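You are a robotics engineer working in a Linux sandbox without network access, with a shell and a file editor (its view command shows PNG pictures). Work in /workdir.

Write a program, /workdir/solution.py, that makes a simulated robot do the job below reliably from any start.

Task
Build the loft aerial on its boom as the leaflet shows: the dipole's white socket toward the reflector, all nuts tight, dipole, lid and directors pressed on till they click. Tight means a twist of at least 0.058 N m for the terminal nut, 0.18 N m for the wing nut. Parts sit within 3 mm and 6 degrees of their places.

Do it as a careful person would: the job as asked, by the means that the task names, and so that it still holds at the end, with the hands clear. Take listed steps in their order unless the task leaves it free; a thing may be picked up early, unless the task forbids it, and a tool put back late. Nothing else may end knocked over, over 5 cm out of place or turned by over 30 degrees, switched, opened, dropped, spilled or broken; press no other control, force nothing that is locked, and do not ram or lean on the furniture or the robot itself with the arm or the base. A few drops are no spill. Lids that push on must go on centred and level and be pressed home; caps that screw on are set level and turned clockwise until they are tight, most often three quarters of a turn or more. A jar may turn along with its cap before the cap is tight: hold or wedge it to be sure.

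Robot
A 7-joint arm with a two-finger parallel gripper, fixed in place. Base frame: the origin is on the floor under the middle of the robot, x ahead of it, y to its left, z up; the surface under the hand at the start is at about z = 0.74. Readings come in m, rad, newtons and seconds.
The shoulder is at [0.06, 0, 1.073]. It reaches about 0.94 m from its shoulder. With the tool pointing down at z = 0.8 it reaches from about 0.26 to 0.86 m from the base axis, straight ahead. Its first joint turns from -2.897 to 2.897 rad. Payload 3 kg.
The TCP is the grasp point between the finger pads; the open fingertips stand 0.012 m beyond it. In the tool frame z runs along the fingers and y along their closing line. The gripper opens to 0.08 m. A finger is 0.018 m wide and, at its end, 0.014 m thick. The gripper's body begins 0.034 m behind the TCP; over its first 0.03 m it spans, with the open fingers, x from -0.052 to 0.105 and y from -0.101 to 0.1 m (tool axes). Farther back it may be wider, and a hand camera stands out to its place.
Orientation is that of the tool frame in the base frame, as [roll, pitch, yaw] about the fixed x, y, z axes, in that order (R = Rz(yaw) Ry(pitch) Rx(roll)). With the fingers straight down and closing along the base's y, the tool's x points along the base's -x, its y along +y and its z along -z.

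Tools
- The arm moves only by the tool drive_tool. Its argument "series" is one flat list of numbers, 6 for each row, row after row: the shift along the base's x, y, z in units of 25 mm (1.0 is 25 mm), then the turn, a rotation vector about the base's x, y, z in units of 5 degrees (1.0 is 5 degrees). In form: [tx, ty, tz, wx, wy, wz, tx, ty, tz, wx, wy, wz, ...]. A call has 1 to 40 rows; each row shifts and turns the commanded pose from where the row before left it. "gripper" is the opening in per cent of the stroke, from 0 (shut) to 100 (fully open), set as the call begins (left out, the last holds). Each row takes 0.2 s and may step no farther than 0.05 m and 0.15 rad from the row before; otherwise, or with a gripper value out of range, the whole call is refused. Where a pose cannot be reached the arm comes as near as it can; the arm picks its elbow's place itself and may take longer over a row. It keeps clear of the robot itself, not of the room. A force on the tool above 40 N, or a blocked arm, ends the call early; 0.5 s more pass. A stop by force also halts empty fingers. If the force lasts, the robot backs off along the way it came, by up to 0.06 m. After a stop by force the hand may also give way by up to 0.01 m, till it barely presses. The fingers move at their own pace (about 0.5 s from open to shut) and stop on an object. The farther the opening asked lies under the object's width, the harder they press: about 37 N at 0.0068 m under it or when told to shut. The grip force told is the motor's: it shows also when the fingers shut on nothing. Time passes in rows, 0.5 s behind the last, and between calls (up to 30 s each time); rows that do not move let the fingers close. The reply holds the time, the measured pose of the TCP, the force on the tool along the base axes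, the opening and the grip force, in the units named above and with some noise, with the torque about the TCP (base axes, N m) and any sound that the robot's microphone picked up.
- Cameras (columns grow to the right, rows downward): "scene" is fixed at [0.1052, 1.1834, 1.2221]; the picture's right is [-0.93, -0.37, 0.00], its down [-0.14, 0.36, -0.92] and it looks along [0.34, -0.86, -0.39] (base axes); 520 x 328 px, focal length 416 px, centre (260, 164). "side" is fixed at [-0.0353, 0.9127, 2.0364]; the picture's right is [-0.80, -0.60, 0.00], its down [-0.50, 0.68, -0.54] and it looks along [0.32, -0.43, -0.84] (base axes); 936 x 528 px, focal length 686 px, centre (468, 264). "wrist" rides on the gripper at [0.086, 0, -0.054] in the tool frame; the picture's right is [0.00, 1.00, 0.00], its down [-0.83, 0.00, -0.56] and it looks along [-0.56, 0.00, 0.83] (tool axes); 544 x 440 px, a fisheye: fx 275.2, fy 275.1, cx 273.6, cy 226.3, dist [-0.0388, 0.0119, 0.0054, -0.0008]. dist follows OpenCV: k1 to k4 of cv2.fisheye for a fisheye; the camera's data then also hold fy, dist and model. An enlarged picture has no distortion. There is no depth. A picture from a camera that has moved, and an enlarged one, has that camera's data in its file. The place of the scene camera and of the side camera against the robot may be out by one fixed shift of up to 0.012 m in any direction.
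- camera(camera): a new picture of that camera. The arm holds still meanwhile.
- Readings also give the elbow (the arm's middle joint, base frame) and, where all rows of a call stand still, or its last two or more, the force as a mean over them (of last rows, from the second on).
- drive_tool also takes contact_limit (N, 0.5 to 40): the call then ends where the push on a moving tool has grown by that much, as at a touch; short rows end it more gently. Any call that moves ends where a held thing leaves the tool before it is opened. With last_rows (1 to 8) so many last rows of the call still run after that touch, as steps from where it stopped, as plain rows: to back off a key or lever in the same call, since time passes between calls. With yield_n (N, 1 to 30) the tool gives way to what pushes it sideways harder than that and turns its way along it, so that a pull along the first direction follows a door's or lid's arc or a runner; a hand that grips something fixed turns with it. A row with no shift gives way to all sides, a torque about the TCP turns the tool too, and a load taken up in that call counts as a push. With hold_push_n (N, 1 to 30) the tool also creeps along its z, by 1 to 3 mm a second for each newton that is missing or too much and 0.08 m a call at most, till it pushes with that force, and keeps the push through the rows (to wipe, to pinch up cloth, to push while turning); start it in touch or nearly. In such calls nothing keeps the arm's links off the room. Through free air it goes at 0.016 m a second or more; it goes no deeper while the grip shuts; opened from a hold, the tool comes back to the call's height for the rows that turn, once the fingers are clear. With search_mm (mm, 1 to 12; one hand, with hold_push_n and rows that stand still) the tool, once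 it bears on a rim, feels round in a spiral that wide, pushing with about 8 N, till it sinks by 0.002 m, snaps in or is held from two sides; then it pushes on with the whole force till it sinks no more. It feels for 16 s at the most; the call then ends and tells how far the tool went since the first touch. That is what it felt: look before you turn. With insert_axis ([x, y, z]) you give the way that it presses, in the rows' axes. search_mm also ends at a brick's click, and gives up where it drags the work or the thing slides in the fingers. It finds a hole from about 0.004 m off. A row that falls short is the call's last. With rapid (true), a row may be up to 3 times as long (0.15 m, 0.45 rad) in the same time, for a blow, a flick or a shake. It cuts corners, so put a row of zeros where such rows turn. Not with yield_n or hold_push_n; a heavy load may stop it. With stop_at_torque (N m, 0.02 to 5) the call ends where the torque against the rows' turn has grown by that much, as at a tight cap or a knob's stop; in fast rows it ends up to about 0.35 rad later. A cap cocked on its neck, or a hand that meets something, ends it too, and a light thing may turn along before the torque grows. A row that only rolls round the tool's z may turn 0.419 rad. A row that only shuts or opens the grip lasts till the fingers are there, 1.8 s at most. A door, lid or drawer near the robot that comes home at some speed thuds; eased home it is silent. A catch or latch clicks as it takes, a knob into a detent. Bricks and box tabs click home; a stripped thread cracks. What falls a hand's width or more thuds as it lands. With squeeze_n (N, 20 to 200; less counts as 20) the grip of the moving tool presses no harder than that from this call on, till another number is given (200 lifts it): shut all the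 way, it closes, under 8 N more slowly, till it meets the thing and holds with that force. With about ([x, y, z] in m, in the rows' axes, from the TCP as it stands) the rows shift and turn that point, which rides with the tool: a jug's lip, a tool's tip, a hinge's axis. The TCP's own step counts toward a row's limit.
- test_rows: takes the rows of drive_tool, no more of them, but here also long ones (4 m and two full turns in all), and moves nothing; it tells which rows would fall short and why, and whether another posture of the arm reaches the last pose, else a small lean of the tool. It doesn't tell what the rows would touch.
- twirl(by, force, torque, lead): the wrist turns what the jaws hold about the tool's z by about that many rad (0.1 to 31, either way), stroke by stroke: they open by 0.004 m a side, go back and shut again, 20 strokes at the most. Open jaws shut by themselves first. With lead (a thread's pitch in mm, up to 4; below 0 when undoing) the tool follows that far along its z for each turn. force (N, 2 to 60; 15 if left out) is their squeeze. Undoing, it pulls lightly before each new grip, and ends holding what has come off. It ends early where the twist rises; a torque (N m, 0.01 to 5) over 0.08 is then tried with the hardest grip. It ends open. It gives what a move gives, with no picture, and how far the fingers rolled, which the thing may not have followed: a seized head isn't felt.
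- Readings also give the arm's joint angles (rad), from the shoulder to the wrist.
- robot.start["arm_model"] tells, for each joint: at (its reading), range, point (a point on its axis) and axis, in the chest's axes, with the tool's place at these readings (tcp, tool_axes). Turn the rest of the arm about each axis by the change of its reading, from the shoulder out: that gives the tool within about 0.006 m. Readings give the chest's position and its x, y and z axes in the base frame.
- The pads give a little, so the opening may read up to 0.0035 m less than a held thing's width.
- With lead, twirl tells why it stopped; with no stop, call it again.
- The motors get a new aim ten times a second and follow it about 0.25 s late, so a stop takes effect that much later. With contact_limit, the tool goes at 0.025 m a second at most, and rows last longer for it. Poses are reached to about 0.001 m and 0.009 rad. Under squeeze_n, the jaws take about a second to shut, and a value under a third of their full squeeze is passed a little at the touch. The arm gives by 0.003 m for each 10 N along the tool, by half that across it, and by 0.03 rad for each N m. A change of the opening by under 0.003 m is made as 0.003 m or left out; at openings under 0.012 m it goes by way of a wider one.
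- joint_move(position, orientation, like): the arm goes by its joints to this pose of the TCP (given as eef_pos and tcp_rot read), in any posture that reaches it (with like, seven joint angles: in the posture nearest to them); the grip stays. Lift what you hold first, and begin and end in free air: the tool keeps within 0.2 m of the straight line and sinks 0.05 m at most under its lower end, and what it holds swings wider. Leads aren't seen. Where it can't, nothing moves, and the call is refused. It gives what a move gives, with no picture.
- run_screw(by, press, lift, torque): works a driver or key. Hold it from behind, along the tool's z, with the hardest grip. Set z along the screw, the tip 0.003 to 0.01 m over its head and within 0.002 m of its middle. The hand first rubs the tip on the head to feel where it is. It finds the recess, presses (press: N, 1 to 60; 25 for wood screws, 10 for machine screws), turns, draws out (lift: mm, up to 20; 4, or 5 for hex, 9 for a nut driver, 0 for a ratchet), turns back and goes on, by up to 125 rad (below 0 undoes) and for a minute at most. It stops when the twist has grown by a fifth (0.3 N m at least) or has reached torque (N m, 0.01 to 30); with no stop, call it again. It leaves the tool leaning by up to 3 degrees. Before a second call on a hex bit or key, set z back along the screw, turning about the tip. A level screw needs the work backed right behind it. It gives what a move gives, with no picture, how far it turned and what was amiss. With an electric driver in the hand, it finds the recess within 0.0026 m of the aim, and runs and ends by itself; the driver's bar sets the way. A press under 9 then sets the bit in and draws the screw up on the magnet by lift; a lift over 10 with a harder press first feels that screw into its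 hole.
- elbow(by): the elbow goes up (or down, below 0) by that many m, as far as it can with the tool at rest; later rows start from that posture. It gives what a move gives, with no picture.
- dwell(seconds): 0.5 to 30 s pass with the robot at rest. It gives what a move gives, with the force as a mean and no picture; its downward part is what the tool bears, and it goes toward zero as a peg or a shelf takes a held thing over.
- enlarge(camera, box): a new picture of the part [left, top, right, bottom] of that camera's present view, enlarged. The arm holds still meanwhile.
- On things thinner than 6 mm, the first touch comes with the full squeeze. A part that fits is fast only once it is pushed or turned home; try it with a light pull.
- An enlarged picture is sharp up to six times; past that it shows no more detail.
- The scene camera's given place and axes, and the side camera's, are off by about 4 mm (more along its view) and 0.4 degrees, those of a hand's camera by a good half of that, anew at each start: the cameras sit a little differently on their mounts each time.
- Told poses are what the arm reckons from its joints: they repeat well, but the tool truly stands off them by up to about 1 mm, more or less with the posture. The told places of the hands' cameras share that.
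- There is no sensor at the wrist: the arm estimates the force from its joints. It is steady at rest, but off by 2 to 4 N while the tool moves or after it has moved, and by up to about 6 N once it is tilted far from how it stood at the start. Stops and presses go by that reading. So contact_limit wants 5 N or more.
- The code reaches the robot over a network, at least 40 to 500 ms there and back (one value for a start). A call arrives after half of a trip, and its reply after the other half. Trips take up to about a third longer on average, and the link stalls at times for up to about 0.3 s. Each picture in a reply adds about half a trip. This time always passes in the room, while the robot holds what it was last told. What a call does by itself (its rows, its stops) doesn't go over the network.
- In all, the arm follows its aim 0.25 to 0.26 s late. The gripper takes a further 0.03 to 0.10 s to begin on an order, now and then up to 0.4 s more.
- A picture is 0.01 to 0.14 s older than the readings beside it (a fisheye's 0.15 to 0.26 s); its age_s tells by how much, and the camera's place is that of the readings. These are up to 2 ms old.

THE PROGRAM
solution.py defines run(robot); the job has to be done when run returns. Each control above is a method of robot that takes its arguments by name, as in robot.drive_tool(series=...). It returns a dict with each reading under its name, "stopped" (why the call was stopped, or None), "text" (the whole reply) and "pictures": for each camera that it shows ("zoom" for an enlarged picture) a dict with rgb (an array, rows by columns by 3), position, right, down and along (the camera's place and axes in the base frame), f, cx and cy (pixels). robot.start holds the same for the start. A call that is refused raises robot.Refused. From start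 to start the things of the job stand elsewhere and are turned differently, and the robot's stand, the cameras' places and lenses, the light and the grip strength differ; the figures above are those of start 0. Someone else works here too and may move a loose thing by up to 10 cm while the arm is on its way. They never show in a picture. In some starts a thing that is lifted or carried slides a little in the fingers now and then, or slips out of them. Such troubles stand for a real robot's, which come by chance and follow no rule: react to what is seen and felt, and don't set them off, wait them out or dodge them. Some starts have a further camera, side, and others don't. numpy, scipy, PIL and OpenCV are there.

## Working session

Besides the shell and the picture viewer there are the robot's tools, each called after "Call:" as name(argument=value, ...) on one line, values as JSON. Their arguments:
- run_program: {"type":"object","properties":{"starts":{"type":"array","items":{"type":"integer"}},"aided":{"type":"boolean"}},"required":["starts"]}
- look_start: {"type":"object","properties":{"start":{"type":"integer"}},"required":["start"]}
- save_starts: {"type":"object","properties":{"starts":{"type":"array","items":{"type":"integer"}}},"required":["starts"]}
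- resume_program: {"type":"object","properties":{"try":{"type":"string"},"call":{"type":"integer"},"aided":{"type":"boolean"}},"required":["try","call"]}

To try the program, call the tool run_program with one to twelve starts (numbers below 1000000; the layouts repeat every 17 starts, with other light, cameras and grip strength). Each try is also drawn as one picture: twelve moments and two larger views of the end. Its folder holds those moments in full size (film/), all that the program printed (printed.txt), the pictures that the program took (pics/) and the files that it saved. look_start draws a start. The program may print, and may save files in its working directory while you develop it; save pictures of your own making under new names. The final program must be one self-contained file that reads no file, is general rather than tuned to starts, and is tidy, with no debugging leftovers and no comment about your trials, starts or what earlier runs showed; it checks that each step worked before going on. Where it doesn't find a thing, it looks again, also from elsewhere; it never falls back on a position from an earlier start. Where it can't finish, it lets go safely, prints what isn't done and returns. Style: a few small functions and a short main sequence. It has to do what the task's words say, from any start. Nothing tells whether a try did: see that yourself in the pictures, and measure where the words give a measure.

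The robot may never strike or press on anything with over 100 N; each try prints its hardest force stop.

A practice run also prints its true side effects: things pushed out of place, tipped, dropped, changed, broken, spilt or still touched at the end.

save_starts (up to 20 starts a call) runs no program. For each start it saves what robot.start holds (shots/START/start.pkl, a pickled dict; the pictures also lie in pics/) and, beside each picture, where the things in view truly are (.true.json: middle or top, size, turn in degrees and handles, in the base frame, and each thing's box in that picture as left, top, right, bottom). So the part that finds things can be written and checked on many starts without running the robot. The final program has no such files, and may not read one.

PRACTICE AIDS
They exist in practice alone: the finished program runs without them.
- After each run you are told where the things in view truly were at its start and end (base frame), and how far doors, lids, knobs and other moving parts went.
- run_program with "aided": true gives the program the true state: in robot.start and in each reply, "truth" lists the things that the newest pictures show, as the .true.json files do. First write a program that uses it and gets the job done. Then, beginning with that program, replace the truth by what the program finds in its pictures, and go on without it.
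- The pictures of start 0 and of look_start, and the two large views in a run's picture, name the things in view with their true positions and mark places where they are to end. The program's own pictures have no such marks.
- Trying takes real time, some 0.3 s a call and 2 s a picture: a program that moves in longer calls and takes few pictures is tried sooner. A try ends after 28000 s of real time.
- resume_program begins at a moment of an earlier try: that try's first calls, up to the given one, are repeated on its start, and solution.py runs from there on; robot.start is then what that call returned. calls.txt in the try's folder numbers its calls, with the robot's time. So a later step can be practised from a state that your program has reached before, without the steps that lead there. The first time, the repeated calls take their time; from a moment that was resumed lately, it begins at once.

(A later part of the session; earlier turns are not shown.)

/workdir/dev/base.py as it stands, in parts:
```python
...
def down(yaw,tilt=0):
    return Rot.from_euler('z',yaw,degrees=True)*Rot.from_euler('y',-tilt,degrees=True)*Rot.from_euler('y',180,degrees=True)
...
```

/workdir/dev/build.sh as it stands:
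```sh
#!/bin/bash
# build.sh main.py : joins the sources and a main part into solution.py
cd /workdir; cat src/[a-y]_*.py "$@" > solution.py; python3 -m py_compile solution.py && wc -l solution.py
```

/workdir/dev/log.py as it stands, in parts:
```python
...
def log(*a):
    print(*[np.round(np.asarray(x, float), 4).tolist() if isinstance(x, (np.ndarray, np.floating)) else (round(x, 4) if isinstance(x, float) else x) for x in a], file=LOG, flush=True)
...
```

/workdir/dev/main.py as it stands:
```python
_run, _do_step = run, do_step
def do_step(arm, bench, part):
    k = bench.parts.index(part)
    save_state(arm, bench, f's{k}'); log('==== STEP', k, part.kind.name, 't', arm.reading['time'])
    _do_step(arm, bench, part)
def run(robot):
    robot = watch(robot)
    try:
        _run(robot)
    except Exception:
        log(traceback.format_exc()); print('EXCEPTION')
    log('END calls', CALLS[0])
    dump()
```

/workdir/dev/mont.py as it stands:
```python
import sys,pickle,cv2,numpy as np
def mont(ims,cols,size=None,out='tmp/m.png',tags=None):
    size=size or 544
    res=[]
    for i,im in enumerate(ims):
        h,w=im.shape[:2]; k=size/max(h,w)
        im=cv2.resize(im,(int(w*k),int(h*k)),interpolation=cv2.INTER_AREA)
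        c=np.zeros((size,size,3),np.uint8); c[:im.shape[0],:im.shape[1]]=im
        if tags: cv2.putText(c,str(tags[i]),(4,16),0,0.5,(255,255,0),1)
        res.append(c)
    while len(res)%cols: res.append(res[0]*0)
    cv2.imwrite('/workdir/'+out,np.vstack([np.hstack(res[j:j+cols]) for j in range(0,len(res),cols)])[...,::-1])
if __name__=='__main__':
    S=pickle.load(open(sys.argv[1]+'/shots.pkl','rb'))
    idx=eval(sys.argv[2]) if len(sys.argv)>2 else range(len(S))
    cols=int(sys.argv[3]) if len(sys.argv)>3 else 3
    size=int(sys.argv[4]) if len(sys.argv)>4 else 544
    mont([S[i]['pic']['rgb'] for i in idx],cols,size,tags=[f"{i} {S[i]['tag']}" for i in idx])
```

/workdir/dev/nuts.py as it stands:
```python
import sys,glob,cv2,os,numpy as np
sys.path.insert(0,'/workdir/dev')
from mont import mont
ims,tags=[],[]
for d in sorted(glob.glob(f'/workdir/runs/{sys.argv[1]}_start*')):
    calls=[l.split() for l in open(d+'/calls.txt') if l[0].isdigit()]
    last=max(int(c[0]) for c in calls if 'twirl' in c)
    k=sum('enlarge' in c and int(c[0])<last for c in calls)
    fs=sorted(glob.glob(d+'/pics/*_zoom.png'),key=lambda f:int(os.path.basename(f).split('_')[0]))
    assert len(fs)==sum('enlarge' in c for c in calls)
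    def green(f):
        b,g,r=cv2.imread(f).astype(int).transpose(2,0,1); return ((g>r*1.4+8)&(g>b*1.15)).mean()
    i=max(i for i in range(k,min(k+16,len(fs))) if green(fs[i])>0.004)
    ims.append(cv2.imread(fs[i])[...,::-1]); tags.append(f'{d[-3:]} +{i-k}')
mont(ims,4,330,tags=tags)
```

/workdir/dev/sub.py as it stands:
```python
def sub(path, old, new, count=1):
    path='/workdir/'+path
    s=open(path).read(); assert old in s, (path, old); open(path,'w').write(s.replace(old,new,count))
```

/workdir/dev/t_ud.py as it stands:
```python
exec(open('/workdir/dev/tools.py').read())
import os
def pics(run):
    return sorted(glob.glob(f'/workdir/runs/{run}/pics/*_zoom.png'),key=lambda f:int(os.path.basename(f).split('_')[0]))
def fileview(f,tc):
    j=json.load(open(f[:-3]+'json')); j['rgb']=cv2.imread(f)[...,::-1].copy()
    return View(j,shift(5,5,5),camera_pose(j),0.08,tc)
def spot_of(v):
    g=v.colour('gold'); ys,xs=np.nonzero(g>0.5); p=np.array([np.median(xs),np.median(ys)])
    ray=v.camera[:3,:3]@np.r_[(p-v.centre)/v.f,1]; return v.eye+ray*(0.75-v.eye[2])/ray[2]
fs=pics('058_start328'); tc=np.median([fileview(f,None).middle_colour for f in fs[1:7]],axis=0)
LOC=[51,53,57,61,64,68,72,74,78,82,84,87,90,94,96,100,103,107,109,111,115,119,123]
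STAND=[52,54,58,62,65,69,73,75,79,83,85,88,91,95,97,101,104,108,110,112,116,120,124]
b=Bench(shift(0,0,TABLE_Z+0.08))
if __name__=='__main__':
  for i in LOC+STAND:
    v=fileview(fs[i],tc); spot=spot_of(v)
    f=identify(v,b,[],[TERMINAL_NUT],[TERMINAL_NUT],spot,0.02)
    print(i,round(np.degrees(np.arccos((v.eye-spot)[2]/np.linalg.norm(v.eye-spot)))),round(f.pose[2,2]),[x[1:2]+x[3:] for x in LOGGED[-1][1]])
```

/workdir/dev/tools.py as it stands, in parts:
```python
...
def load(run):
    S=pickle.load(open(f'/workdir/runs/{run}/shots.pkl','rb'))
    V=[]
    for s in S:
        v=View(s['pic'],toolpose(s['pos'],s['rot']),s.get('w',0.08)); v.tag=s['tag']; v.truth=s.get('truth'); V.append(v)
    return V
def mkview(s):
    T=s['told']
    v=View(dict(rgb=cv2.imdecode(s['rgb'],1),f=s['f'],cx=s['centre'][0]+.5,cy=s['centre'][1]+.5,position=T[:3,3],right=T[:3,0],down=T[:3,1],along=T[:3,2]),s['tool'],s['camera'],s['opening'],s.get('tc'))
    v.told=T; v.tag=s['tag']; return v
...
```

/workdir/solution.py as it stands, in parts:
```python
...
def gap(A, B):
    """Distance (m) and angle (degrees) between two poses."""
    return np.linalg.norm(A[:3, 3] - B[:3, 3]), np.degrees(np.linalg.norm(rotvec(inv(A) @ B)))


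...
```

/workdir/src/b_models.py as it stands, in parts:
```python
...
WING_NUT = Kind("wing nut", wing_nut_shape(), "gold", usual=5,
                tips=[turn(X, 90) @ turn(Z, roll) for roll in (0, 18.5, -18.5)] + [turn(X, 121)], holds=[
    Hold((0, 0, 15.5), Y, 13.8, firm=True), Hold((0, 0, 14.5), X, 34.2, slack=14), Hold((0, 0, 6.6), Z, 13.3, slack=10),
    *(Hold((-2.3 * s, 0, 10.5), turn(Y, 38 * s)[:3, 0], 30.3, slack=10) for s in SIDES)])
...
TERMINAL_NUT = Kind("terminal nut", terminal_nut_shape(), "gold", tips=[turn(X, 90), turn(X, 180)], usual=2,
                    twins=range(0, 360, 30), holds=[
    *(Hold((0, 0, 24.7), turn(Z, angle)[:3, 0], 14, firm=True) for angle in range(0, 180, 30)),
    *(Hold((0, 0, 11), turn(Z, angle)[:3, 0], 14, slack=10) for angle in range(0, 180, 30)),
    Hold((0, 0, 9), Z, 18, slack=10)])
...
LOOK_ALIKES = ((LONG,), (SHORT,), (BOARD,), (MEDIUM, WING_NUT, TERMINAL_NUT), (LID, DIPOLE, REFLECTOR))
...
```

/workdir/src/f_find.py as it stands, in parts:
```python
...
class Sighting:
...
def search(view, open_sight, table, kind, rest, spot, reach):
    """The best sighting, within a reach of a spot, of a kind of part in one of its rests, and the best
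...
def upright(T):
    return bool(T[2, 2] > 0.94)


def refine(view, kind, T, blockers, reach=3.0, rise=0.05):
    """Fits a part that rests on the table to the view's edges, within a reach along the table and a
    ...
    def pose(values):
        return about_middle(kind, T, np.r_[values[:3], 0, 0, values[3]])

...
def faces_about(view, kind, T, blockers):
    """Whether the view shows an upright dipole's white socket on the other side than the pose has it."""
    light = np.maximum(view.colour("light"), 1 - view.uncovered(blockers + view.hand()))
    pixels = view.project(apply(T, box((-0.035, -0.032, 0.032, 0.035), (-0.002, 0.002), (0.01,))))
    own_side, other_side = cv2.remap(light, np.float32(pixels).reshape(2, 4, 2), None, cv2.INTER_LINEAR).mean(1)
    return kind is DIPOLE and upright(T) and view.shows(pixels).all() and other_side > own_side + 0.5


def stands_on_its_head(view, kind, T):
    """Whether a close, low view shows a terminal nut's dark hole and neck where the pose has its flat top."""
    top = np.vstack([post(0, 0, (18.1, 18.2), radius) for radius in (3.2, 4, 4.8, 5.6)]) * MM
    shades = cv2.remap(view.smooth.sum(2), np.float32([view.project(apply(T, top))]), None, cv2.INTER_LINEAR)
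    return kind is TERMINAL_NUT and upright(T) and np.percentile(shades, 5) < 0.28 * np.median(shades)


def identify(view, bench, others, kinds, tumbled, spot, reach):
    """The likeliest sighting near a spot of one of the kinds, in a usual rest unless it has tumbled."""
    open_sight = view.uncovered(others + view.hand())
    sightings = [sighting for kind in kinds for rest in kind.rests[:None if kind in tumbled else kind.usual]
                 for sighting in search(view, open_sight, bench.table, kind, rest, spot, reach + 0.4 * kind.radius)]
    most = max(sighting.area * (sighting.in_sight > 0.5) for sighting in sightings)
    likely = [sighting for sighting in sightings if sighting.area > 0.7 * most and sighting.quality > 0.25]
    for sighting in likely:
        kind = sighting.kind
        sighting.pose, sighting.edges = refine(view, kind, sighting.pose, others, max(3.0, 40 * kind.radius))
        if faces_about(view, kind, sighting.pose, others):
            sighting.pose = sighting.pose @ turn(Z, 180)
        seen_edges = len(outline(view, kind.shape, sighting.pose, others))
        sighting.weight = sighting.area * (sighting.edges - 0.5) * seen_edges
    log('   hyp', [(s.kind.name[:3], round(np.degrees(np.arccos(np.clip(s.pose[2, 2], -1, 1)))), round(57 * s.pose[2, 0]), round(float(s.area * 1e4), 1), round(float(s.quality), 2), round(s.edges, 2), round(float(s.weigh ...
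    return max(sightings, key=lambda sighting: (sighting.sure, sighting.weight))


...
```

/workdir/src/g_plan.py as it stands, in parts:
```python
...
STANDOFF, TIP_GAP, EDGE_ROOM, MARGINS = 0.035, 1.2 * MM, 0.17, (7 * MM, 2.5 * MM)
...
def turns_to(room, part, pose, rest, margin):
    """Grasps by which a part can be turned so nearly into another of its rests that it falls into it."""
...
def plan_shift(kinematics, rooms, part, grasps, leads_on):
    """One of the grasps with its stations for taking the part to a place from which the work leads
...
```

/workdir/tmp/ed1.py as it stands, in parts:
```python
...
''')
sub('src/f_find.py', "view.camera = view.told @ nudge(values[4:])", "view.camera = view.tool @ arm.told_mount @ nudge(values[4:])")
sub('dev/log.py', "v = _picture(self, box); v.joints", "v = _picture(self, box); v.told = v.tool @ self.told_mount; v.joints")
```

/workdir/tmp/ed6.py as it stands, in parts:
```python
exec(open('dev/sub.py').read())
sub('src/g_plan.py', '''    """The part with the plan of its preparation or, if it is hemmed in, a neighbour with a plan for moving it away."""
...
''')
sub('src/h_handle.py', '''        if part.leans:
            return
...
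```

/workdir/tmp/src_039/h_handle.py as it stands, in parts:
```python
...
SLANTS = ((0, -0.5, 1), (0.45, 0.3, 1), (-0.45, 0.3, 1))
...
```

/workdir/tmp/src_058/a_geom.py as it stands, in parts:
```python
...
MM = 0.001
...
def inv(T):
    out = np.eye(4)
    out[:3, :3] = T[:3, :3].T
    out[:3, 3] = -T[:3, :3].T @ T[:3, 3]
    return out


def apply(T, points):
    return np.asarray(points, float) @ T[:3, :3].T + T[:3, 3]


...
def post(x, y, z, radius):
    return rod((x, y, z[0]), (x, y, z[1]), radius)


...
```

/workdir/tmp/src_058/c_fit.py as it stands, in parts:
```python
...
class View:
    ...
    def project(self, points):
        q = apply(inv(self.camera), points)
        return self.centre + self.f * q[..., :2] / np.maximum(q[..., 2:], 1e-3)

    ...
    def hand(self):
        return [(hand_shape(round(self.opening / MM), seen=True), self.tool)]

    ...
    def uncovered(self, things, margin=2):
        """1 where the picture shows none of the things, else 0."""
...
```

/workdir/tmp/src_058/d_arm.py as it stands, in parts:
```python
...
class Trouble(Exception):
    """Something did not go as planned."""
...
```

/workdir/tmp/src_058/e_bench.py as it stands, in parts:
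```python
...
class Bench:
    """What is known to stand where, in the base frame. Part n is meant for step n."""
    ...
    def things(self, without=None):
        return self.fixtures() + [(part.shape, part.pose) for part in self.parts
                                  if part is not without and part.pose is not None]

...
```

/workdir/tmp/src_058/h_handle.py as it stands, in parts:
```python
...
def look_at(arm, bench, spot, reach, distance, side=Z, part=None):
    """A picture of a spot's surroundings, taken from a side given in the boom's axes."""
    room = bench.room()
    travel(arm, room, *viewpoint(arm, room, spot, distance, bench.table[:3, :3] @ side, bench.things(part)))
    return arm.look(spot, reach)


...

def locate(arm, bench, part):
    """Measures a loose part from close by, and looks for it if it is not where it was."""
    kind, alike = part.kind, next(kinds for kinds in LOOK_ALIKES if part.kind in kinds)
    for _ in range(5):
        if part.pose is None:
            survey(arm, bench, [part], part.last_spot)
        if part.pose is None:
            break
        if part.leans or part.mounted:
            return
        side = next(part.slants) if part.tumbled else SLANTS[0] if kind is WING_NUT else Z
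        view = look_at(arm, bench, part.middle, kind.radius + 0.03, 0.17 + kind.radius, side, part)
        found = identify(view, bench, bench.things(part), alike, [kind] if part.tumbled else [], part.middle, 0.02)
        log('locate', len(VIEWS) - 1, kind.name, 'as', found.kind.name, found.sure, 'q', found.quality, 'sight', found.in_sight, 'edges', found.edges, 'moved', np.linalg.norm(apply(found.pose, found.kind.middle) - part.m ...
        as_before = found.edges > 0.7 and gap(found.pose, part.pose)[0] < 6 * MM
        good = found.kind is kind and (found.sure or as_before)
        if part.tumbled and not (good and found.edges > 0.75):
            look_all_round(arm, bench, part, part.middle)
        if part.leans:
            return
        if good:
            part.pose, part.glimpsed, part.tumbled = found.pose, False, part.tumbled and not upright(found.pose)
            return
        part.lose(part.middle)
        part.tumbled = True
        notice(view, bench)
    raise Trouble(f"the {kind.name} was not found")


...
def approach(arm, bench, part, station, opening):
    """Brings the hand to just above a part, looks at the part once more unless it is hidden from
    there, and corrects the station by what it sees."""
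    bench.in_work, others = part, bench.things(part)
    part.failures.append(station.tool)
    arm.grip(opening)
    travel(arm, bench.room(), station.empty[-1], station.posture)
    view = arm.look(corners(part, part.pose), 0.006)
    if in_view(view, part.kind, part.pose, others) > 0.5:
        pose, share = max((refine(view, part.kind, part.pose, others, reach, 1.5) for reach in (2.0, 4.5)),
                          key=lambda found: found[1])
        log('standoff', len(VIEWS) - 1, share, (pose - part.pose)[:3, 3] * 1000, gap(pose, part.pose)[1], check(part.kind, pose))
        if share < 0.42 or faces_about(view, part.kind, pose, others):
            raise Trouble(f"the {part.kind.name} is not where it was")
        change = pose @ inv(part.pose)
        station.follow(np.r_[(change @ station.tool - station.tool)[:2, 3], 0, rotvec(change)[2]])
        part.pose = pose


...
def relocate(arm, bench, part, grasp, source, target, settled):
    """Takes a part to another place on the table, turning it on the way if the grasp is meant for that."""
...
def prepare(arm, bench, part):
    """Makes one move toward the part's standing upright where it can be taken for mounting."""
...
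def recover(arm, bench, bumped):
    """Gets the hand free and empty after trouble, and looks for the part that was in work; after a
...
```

```bash
cd /workdir && python - <<'EOF'
exec(open('dev/sub.py').read())
sub('src/f_find.py','''    """Whether a close, low view shows a terminal nut's dark hole and neck where the pose has its flat top."""
    top = np.vstack([post(0, 0, (18.1, 18.2), radius) for radius in (3.2, 4, 4.8, 5.6)]) * MM
    shades = cv2.remap(view.smooth.sum(2), np.float32([view.project(apply(T, top))]), None, cv2.INTER_LINEAR)
    return kind is TERMINAL_NUT and upright(T) and np.percentile(shades, 5) < 0.28 * np.median(shades)
''','''    """Whether a close, slanting view shows a terminal nut's dark hole and neck where the pose has its flat top."""
    top, eye = np.vstack([post(0, 0, (18.1, 18.2), r) for r in (3.2, 4, 4.8, 5.6)]) * MM, apply(inv(T), view.eye)
    shades = cv2.remap(view.smooth.sum(2), np.float32([view.project(apply(T, top))]), None, cv2.INTER_LINEAR)
    slanting = 0.4 * eye[2] < np.linalg.norm(eye[:2]) < 1.2 * eye[2]
    return kind is TERMINAL_NUT and upright(T) and slanting and np.percentile(shades, 5) < 0.3 * np.median(shades)
''')
sub('src/h_handle.py','''        side = next(part.slants) if part.tumbled else SLANTS[0] if kind is WING_NUT else Z
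        view = look_at(arm, bench, part.middle, kind.radius + 0.03, 0.17 + kind.radius, side, part)
        found = identify(view, bench, bench.things(part), alike, [kind] if part.tumbled else [], part.middle, 0.02)
''','''        view, found = look_closely(arm, bench, part)
''')
sub('src/h_handle.py','''def locate(arm, bench, part):
    """Measures a loose part from close by, and looks for it if it is not where it was."""
    kind, alike = part.kind, next(kinds for kinds in LOOK_ALIKES if part.kind in kinds)
''','''def look_closely(arm, bench, part):
    """A close view of where a part should be, and the sighting in it. Which end of a terminal nut
    is up shows only from low down."""
    kind, others, alike = part.kind, bench.things(part), next(kinds for kinds in LOOK_ALIKES if part.kind in kinds)
    side = next(part.slants) if part.tumbled else SLANTS[0] if kind is WING_NUT else Z
    lower_down = (1, 1, 0.4 if kind is TERMINAL_NUT else 1)
    view = look_at(arm, bench, part.middle, kind.radius + 0.03, 0.17 + kind.radius, np.multiply(side, lower_down), part)
    found = identify(view, bench, others, alike, [kind] if part.tumbled else [], part.middle, 0.02)
    if stands_on_its_head(view, found.kind, found.pose):
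        found.pose, found.edges = refine(view, found.kind, found.pose @ found.kind.rests[-1], others, 5.0)
    return view, found


def locate(arm, bench, part):
    """Measures a loose part from close by, and looks for it if it is not where it was."""
    kind = part.kind
''')
sub('src/h_handle.py','''        if share < 0.42 or faces_about(view, part.kind, pose, others):
''','''        if share < 0.42 or faces_about(view, part.kind, pose, others) or stands_on_its_head(view, part.kind, pose):
''')
EOF
cat > dev/t_ud5.py <<'EOF'
__name__='x'
exec(open('/workdir/dev/t_ud.py').read())
import collections
N=pickle.load(open('/workdir/tmp/nutviews.pkl','rb')); K=TERMINAL_NUT
def mid_spot(v):
    h,w=v.rgb.shape[:2]; ray=v.camera[:3,:3]@np.r_[((w/2,h/2)-v.centre)/v.f,1]; return v.eye+ray*(0.75-v.eye[2])/ray[2]
def slant(v,spot): return round(np.degrees(np.arccos((v.eye-spot)[2]/np.linalg.norm(v.eye-spot))))
def one(v,b,spot):
    f=identify(v,b,[],LOOK_ALIKES[3],[K],spot,0.02); h=stands_on_its_head(v,f.kind,f.pose)
    if h: f.pose,f.edges=refine(v,f.kind,f.pose@f.kind.rests[-1],[],5.0)
    return f,h
if sys.argv[1]=='a':
  for i in LOC:
    v=fileview(fs[i],tc); spot=spot_of(v); f,h=one(v,b,spot)
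    print(i,slant(v,spot),f.kind.name,round(f.pose[2,2]),h,round(f.edges,2),f.sure)
  r=[]
  for i in STAND:
    v=fileview(fs[i],tc); spot=spot_of(v); s=search(v,v.uncovered([]),b.table,K,K.rests[0],spot,0.02)[0]
    T,sh=max((refine(v,K,s.pose,[],reach,1.5) for reach in (2.0,4.5)),key=lambda f:f[1])
    T2,sh2=refine(v,K,T@K.rests[-1],[],4.5,1.5)
    r.append((bool(stands_on_its_head(v,K,T)),round(sh2,2)))
  print(r)
  r=[]
  for o in N:
    if o['tilt']<20:
        v=mkview(o['raw']); spot=mid_spot(v); s=search(v,v.uncovered(v.hand()),Bench(o['boom']).table,K,K.rests[0],spot,0.02)[0]
        T,sh=max((refine(v,K,s.pose,[],reach,1.5) for reach in (2.0,4.5)),key=lambda f:f[1]); r.append((o['what'],bool(stands_on_its_head(v,K,T))))
  print(collections.Counter(r))
else:
  r=[]
  for o in N:
    v=mkview(o['raw']); spot=mid_spot(v)
    if o['tilt']>20 and 25<slant(v,spot)<45:
        f,h=one(v,Bench(o['boom']),spot); r.append((o['what'],f.kind.name,round(f.pose[2,2]),bool(f.sure)))
  print(collections.Counter(r))
EOF
(python dev/t_ud5.py b > tmp/a.txt 2>&1 &); timeout 500 python dev/t_ud5.py a; sleep 10; cat tmp/a.txt
```

```text
51 34 terminal nut -1 False 0.83 True
53 15 terminal nut 1 False 0.97 True
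57 21 terminal nut 1 False 0.95 True
61 34 terminal nut -1 False 0.87 True
64 14 terminal nut 1 False 0.98 True
68 20 terminal nut 1 False 0.98 True
72 34 terminal nut -1 False 0.94 True
74 14 terminal nut 1 False 0.98 True
78 21 terminal nut 1 False 0.95 True
82 34 terminal nut -1 False 0.97 True
84 15 terminal nut 1 False 0.96 True
87 21 terminal nut 1 False 0.96 True
90 14 terminal nut 1 False 1.0 True
94 34 terminal nut -1 False 0.94 True
96 30 terminal nut -1 True 0.8 True
100 34 terminal nut -1 False 0.96 True
103 15 terminal nut 1 False 0.94 True
107 34 terminal nut -1 False 0.82 True
109 34 terminal nut -1 False 0.94 True
111 15 terminal nut 1 False 0.95 True
115 21 terminal nut 1 False 0.95 True
119 34 terminal nut -1 False 0.96 True
123 15 terminal nut 1 False 0.94 True
[(True, 1.0), (True, 0.98), (True, 0.98), (True, 0.99), (True, 0.99), (True, 0.98), (True, 1.0), (True, 0.98), (True, 0.99), (True, 0.99), (True, 0.98), (True, 0.98), (True, 0.99), (True, 0.99), (True, 0.98), (True, 0.97), (True, 0.98), (True, 1.0), (True, 1.0), (True, 0.98), (True, 0.98), (True, 0.98), (True, 0.98)]
Counter({('loc', False): 170, ('stand', True): 88, ('stand', False): 53})
```

```bash
cd /workdir; cat tmp/a.txt; cmp solution.py tmp/final_058.py && echo "solution.py still = 058"; cat > dev/t_ud6.py <<'EOF'
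__name__='x'
exec(open('/workdir/dev/t_ud.py').read())
N=pickle.load(open('/workdir/tmp/nutviews.pkl','rb')); K=TERMINAL_NUT
def mid_spot(v):
    h,w=v.rgb.shape[:2]; ray=v.camera[:3,:3]@np.r_[((w/2,h/2)-v.centre)/v.f,1]; return v.eye+ray*(0.75-v.eye[2])/ray[2]
top=np.vstack([post(0,0,(18.1,18.2),r) for r in (3.2,4,4.8,5.6)])*MM
def ratio(v,T):
    g=cv2.remap(v.smooth.sum(2),np.float32([v.project(apply(T,top))]),None,cv2.INTER_LINEAR); return round(float(np.percentile(g,5)/np.median(g)),2)
ims,tags=[],[]
for o in [o for o in N if o['tilt']<20 and o['what']=='stand'][::18]:
    v=mkview(o['raw']); s=search(v,v.uncovered(v.hand()),Bench(o['boom']).table,K,K.rests[0],mid_spot(v),0.02)[0]
    T,sh=max((refine(v,K,s.pose,[],reach,1.5) for reach in (2.0,4.5)),key=lambda f:f[1])
    T0,sh0=refine(v,K,T,[])
    im=v.rgb.copy()
    for P,c in ((T,(255,0,255)),(T0,(0,255,255))):
        for p in v.project(apply(P,top[:32])): cv2.circle(im,(int(p[0]),int(p[1])),2,c,-1)
    ims.append(im); tags.append(f'{ratio(v,T)} {ratio(v,T0)} d{gap(T,T0)[0]*1000:.1f}')
mont(ims,4,330,tags=tags); print(tags)
EOF
python dev/t_ud6.py
```

```text
Counter({('loc', 'terminal nut', 0, True): 64, ('stand', 'terminal nut', 0, True): 37})
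solution.py still = 058
['0.36 0.97 d1.2', '0.08 0.85 d1.4', '0.2 0.9 d1.2', '0.02 0.92 d2.1', '0.14 0.91 d1.3', '0.14 0.93 d1.2', '0.08 0.88 d1.3', '0.08 0.88 d1.5']
```

View /workdir/tmp/m.png

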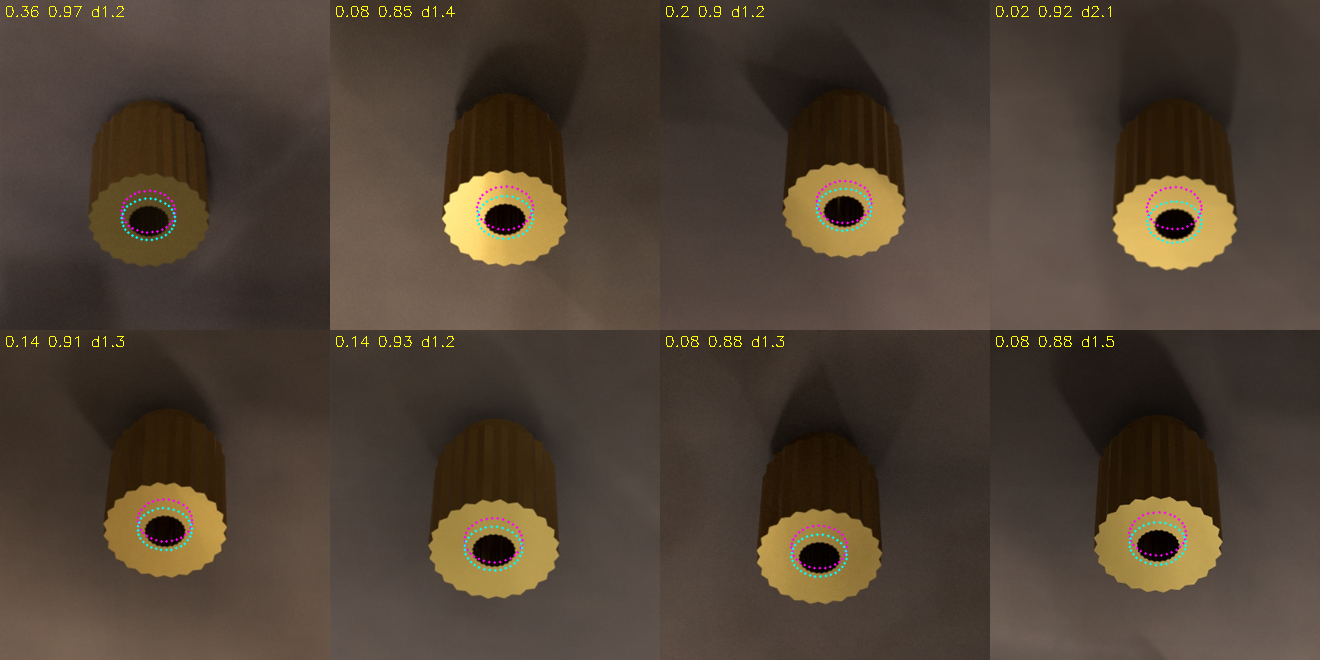

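```bash
cd /workdir && python - <<'EOF'
exec(open('dev/sub.py').read())
s=open('src/f_find.py').read()
a=s.index('def stands_on_its_head'); b=s.index('def identify')
s=s[:a]+'''def stands_on_its_head(view, kind, T, blockers):
    """Whether a close, slanting view shows a terminal nut's dark hole and neck where the pose has its flat top."""
    eye = apply(inv(T), view.eye)
    if not (kind is TERMINAL_NUT and upright(T) and 0.4 < np.linalg.norm(eye[:2]) / eye[2] < 1.2):
        return False
    top = np.vstack([post(0, 0, (18.1, 18.2), radius) for radius in (3.2, 4, 4.8, 5.6)]) * MM
    pixels = view.project(apply(refine(view, kind, T, blockers)[0], top))
    shades = cv2.remap(view.smooth.sum(2), np.float32([pixels]), None, cv2.INTER_LINEAR)
    return np.percentile(shades, 5) < 0.3 * np.median(shades)


'''+s[b:]
open('src/f_find.py','w').write(s)
sub('src/h_handle.py','if stands_on_its_head(view, found.kind, found.pose):','if stands_on_its_head(view, found.kind, found.pose, others):')
sub('src/h_handle.py','''        if share < 0.42 or faces_about(view, part.kind, pose, others) or stands_on_its_head(view, part.kind, pose):
''','''        if share < 0.42 or any(wrong(view, part.kind, pose, others) for wrong in (faces_about, stands_on_its_head)):
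''')
EOF
sed -i 's/stands_on_its_head(v,f.kind,f.pose)/stands_on_its_head(v,f.kind,f.pose,[])/; s/stands_on_its_head(v,K,T)/stands_on_its_head(v,K,T,[])/g' dev/t_ud5.py; timeout 500 python dev/t_ud5.py a | tail -14; cat dev/inject.py dev/inject2.py dev/brief.sh
```

```text
87 21 terminal nut 1 False 0.96 True
90 14 terminal nut 1 False 1.0 True
94 34 terminal nut -1 False 0.94 True
96 30 terminal nut -1 True 0.8 True
100 34 terminal nut -1 False 0.96 True
103 15 terminal nut 1 False 0.94 True
107 34 terminal nut -1 False 0.82 True
109 34 terminal nut -1 False 0.94 True
111 15 terminal nut 1 False 0.95 True
115 21 terminal nut 1 False 0.95 True
119 34 terminal nut -1 False 0.96 True
123 15 terminal nut 1 False 0.94 True
[(True, 1.0), (True, 0.98), (True, 0.98), (True, 0.99), (True, 0.99), (True, 0.98), (True, 1.0), (True, 0.98), (True, 0.99), (True, 0.99), (True, 0.98), (True, 0.98), (True, 0.99), (True, 0.99), (True, 0.98), (True, 0.97), (True, 0.98), (True, 1.0), (True, 1.0), (True, 0.98), (True, 0.98), (True, 0.98), (True, 0.98)]
Counter({('loc', False): 170, ('stand', False): 141})
_carry, DROPPED, _do2 = carry, set(), do_step
INJECT, LAST_STEP = (REFLECTOR, DIPOLE, BOARD, LID), 6
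def carry(arm, bench, part, goal, posture):
    if part.kind in INJECT and part.kind not in DROPPED:
        DROPPED.add(part.kind); rng = np.random.default_rng(int(arm.reading['time'] * 10))
        room, load = bench.room(part), (part.shape, inv(part.grasp.tool))
        bodies = [(hand_shape(80), np.eye(4)), load]
        for _, move in itertools.islice(places([room], part, part.pose, part.middle, 0.02), 0, 3000, 7):
            T = shift(z=rng.uniform(0.05, 0.11)) @ move @ part.pose @ part.grasp.tool
            T = pointing_down(T[:3, 3], heading(T[:3, 1]) - 90, rng.choice((-50, -35, 35, 45))) @ turn(Z, rng.uniform(-30, 30))
            if apply(room.to_table, T[:3, 3])[1] < -0.11 or min(room.over_table(s, T @ h) for s, h in bodies) < 0.02 or not room.passable(bodies, [T, shift(z=0.05) @ T, shift(z=0.1) @ T], 0.015): continue
            for i, q in reachable(arm.kinematics, room, [T]):
                travel(arm, room, T, q, [load]); arm.grip(0.08); arm.move(shift(z=0.05) @ arm.aim); arm.grip(0)
                raise Trouble('INJECTED drop of ' + part.kind.name)
    return _carry(arm, bench, part, goal, posture)
def do_step(arm, bench, part):
    if bench.parts.index(part) <= LAST_STEP and part.kind is not TERMINAL_NUT: _do2(arm, bench, part)
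# practice only: lets each part fall once, over the boom
_carry, DROPPED, _do2 = carry, set(), do_step
def carry(arm, bench, part, goal, posture):
    k = bench.parts.index(part)
    if k in INJECT and k not in DROPPED and sum(p.mounted for p in bench.parts) >= min(k, AFTER):
        DROPPED.add(k); rng = np.random.default_rng(int(arm.reading['time'] * 10))
        room, load = bench.room(part), (part.shape, inv(part.grasp.tool))
        bodies = [(hand_shape(80), np.eye(4)), load]
        for _ in range(300):
            spot = apply(bench.boom, (min(0.42, STEPS[k][1][0, 3] + rng.uniform(-0.12, 0.08)), rng.uniform(-0.3, 0.6) * part.kind.radius, rng.uniform(0.035, 0.09)))
            T = turn(Z, rng.uniform(0, 360) if rng.random() < 0.4 else heading(bench.boom[:3, 0]) - heading(np.cross(part.pose[:3, 1], Z)) + rng.normal(0, 20) + rng.choice((0, 180))) @ part.pose
            T = shift(*(spot - apply(T, part.kind.middle))) @ T @ part.grasp.tool
            if not room.passable(bodies, [T, shift(z=0.05) @ T, shift(z=0.1) @ T], 0.012): continue
            for i, q in reachable(arm.kinematics, room, [T]):
                travel(arm, room, T, q, [load]); arm.grip(0.08); arm.move(shift(z=0.05) @ arm.aim); arm.grip(0)
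                raise Trouble('INJECTED drop of ' + part.kind.name)
    return _carry(arm, bench, part, goal, posture)
INJECT, AFTER = (0, 2, 3, 6, 7, 8, 9, 10, 11, 12), 0
def do_step(arm, bench, part):
    if part.kind not in (TERMINAL_NUT, WING_NUT): _do2(arm, bench, part)
#!/bin/bash
# brief.sh RUN : the log without calls, numbers shortened
grep -v '^   >' /workdir/runs/*$1*/log.txt | grep -vE "   try|   hyp|   roll|SWING|STATE" | sed -E 's/([0-9]\.[0-9]{2})[0-9]+/\1/g; s/ director//g; s/terminal nut/tnut/g; s/matching //g; s/true d //' | cut -c1-${2:-170}
```

```bash
cd /workdir && cat > dev/inject3.py <<'EOF'

# practice only: stands each terminal nut on its head before its step
_do3, DONE = do_step, set()
def do_step(arm, bench, part):
    if part.kind is TERMINAL_NUT and part not in DONE:
        DONE.add(part); bench.in_work = part
        for _ in range(4):
            try:
                locate(arm, bench, part)
                room = bench.room(part)
                plan = next(filter(None, (plan_shift(arm.kinematics, [room], part, turns_to(room, part, part.pose, part.kind.rests[2], m), lambda T: True) for m in MARGINS)), None)
                if not plan:
                    prepare(arm, bench, part) if not upright(part.pose) else None
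                    if upright(part.pose): log('INJECT none'); break
                    continue
                relocate(arm, bench, part, *plan); log('INJECTED head stand')
                recover(arm, bench, False); break
            except Trouble as t:
                log('INJECT trouble', t); recover(arm, bench, False)
    _do3(arm, bench, part)
    if bench.parts.index(part) == 5: raise Trouble('practice ends here')
EOF
python dev/nuts.py 058 && bash dev/build.sh dev/log.py dev/main.py dev/inject3.py
```

```text
Traceback (most recent call last):
  File "/workdir/dev/nuts.py", line 7, in <module>
    last=max(int(c[0]) for c in calls if 'twirl' in c)
ValueError: max() iterable argument is empty
```

View /workdir/tmp/m.png

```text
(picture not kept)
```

```bash
cd /workdir && python - <<'EOF'
s=open('dev/nuts.py').read()
s=s.replace("    last=max(","    if not any('twirl' in c for c in calls): continue\n    last=max(")
open('dev/nuts.py','w').write(s)
EOF
python dev/nuts.py 058; bash dev/build.sh dev/log.py dev/main.py dev/inject3.py
```

```text
2283 solution.py
```

View /workdir/tmp/m.png

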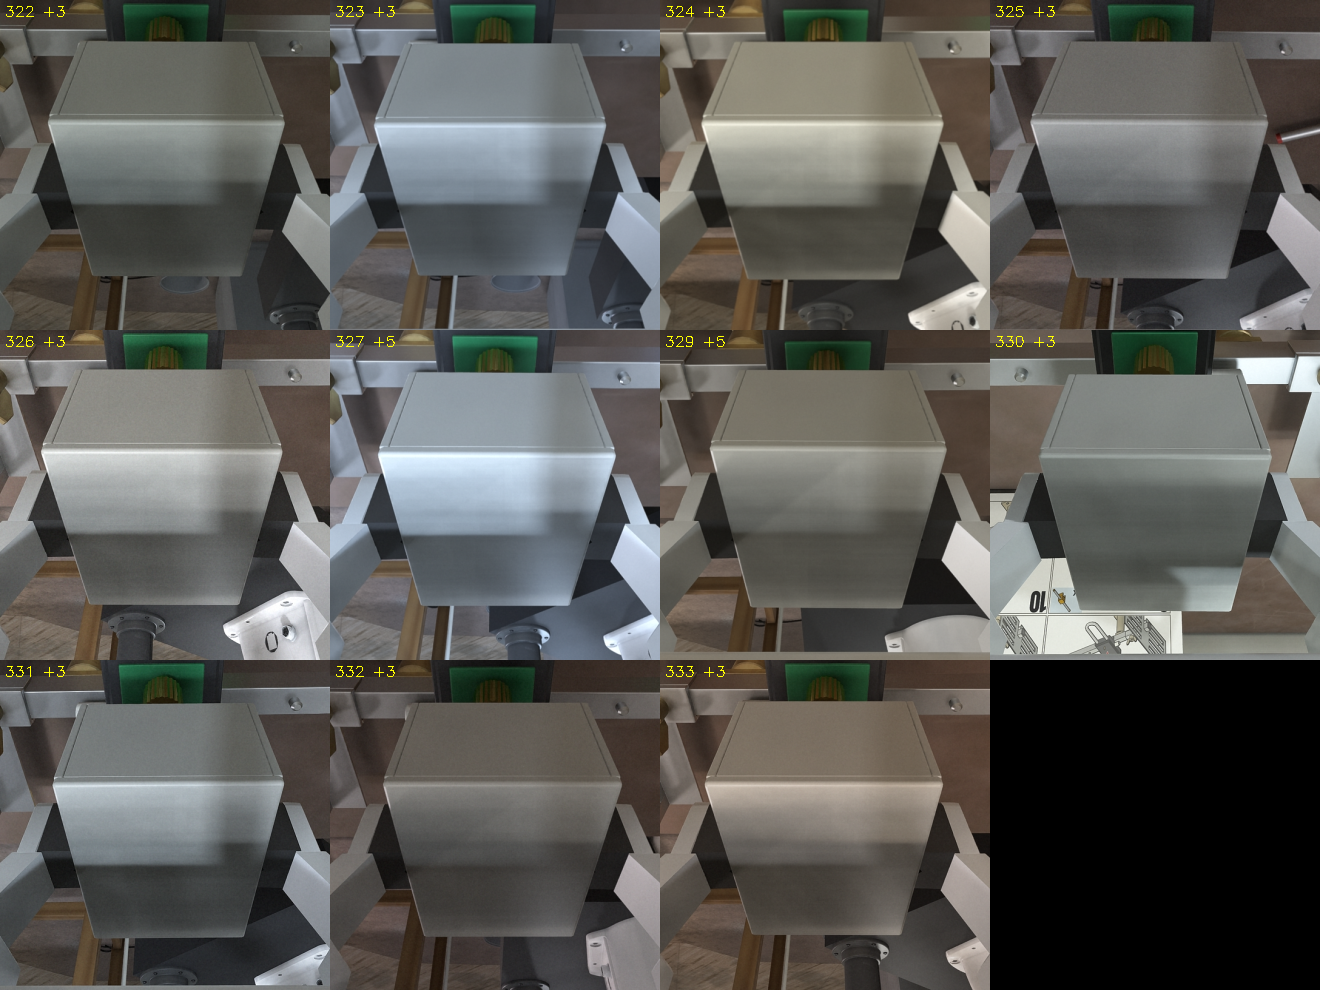

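```bash
cd /workdir && cat > dev/nuts.py <<'EOF'
import sys,glob,cv2,os
sys.path.insert(0,'/workdir/dev')
from mont import mont
ims,tags=[],[]
for d in sorted(glob.glob(f'/workdir/runs/{sys.argv[1]}_start*')):
    names=[l.split()[-1] for l in open(d+'/calls.txt') if l[0].isdigit()]
    fs=sorted(glob.glob(d+'/pics/*_zoom.png'),key=lambda f:int(os.path.basename(f).split('_')[0]))
    assert len(fs)==names.count('enlarge')
    for k in sorted({names[:i].count('enlarge') for i,n in enumerate(names) if n=='twirl'}):
        ims.append(cv2.imread(fs[k])[...,::-1]); tags.append(f'{d[-3:]} #{k}')
mont(ims,6,220,tags=tags)
EOF
python dev/nuts.py 058
```

```text
(no output)
```

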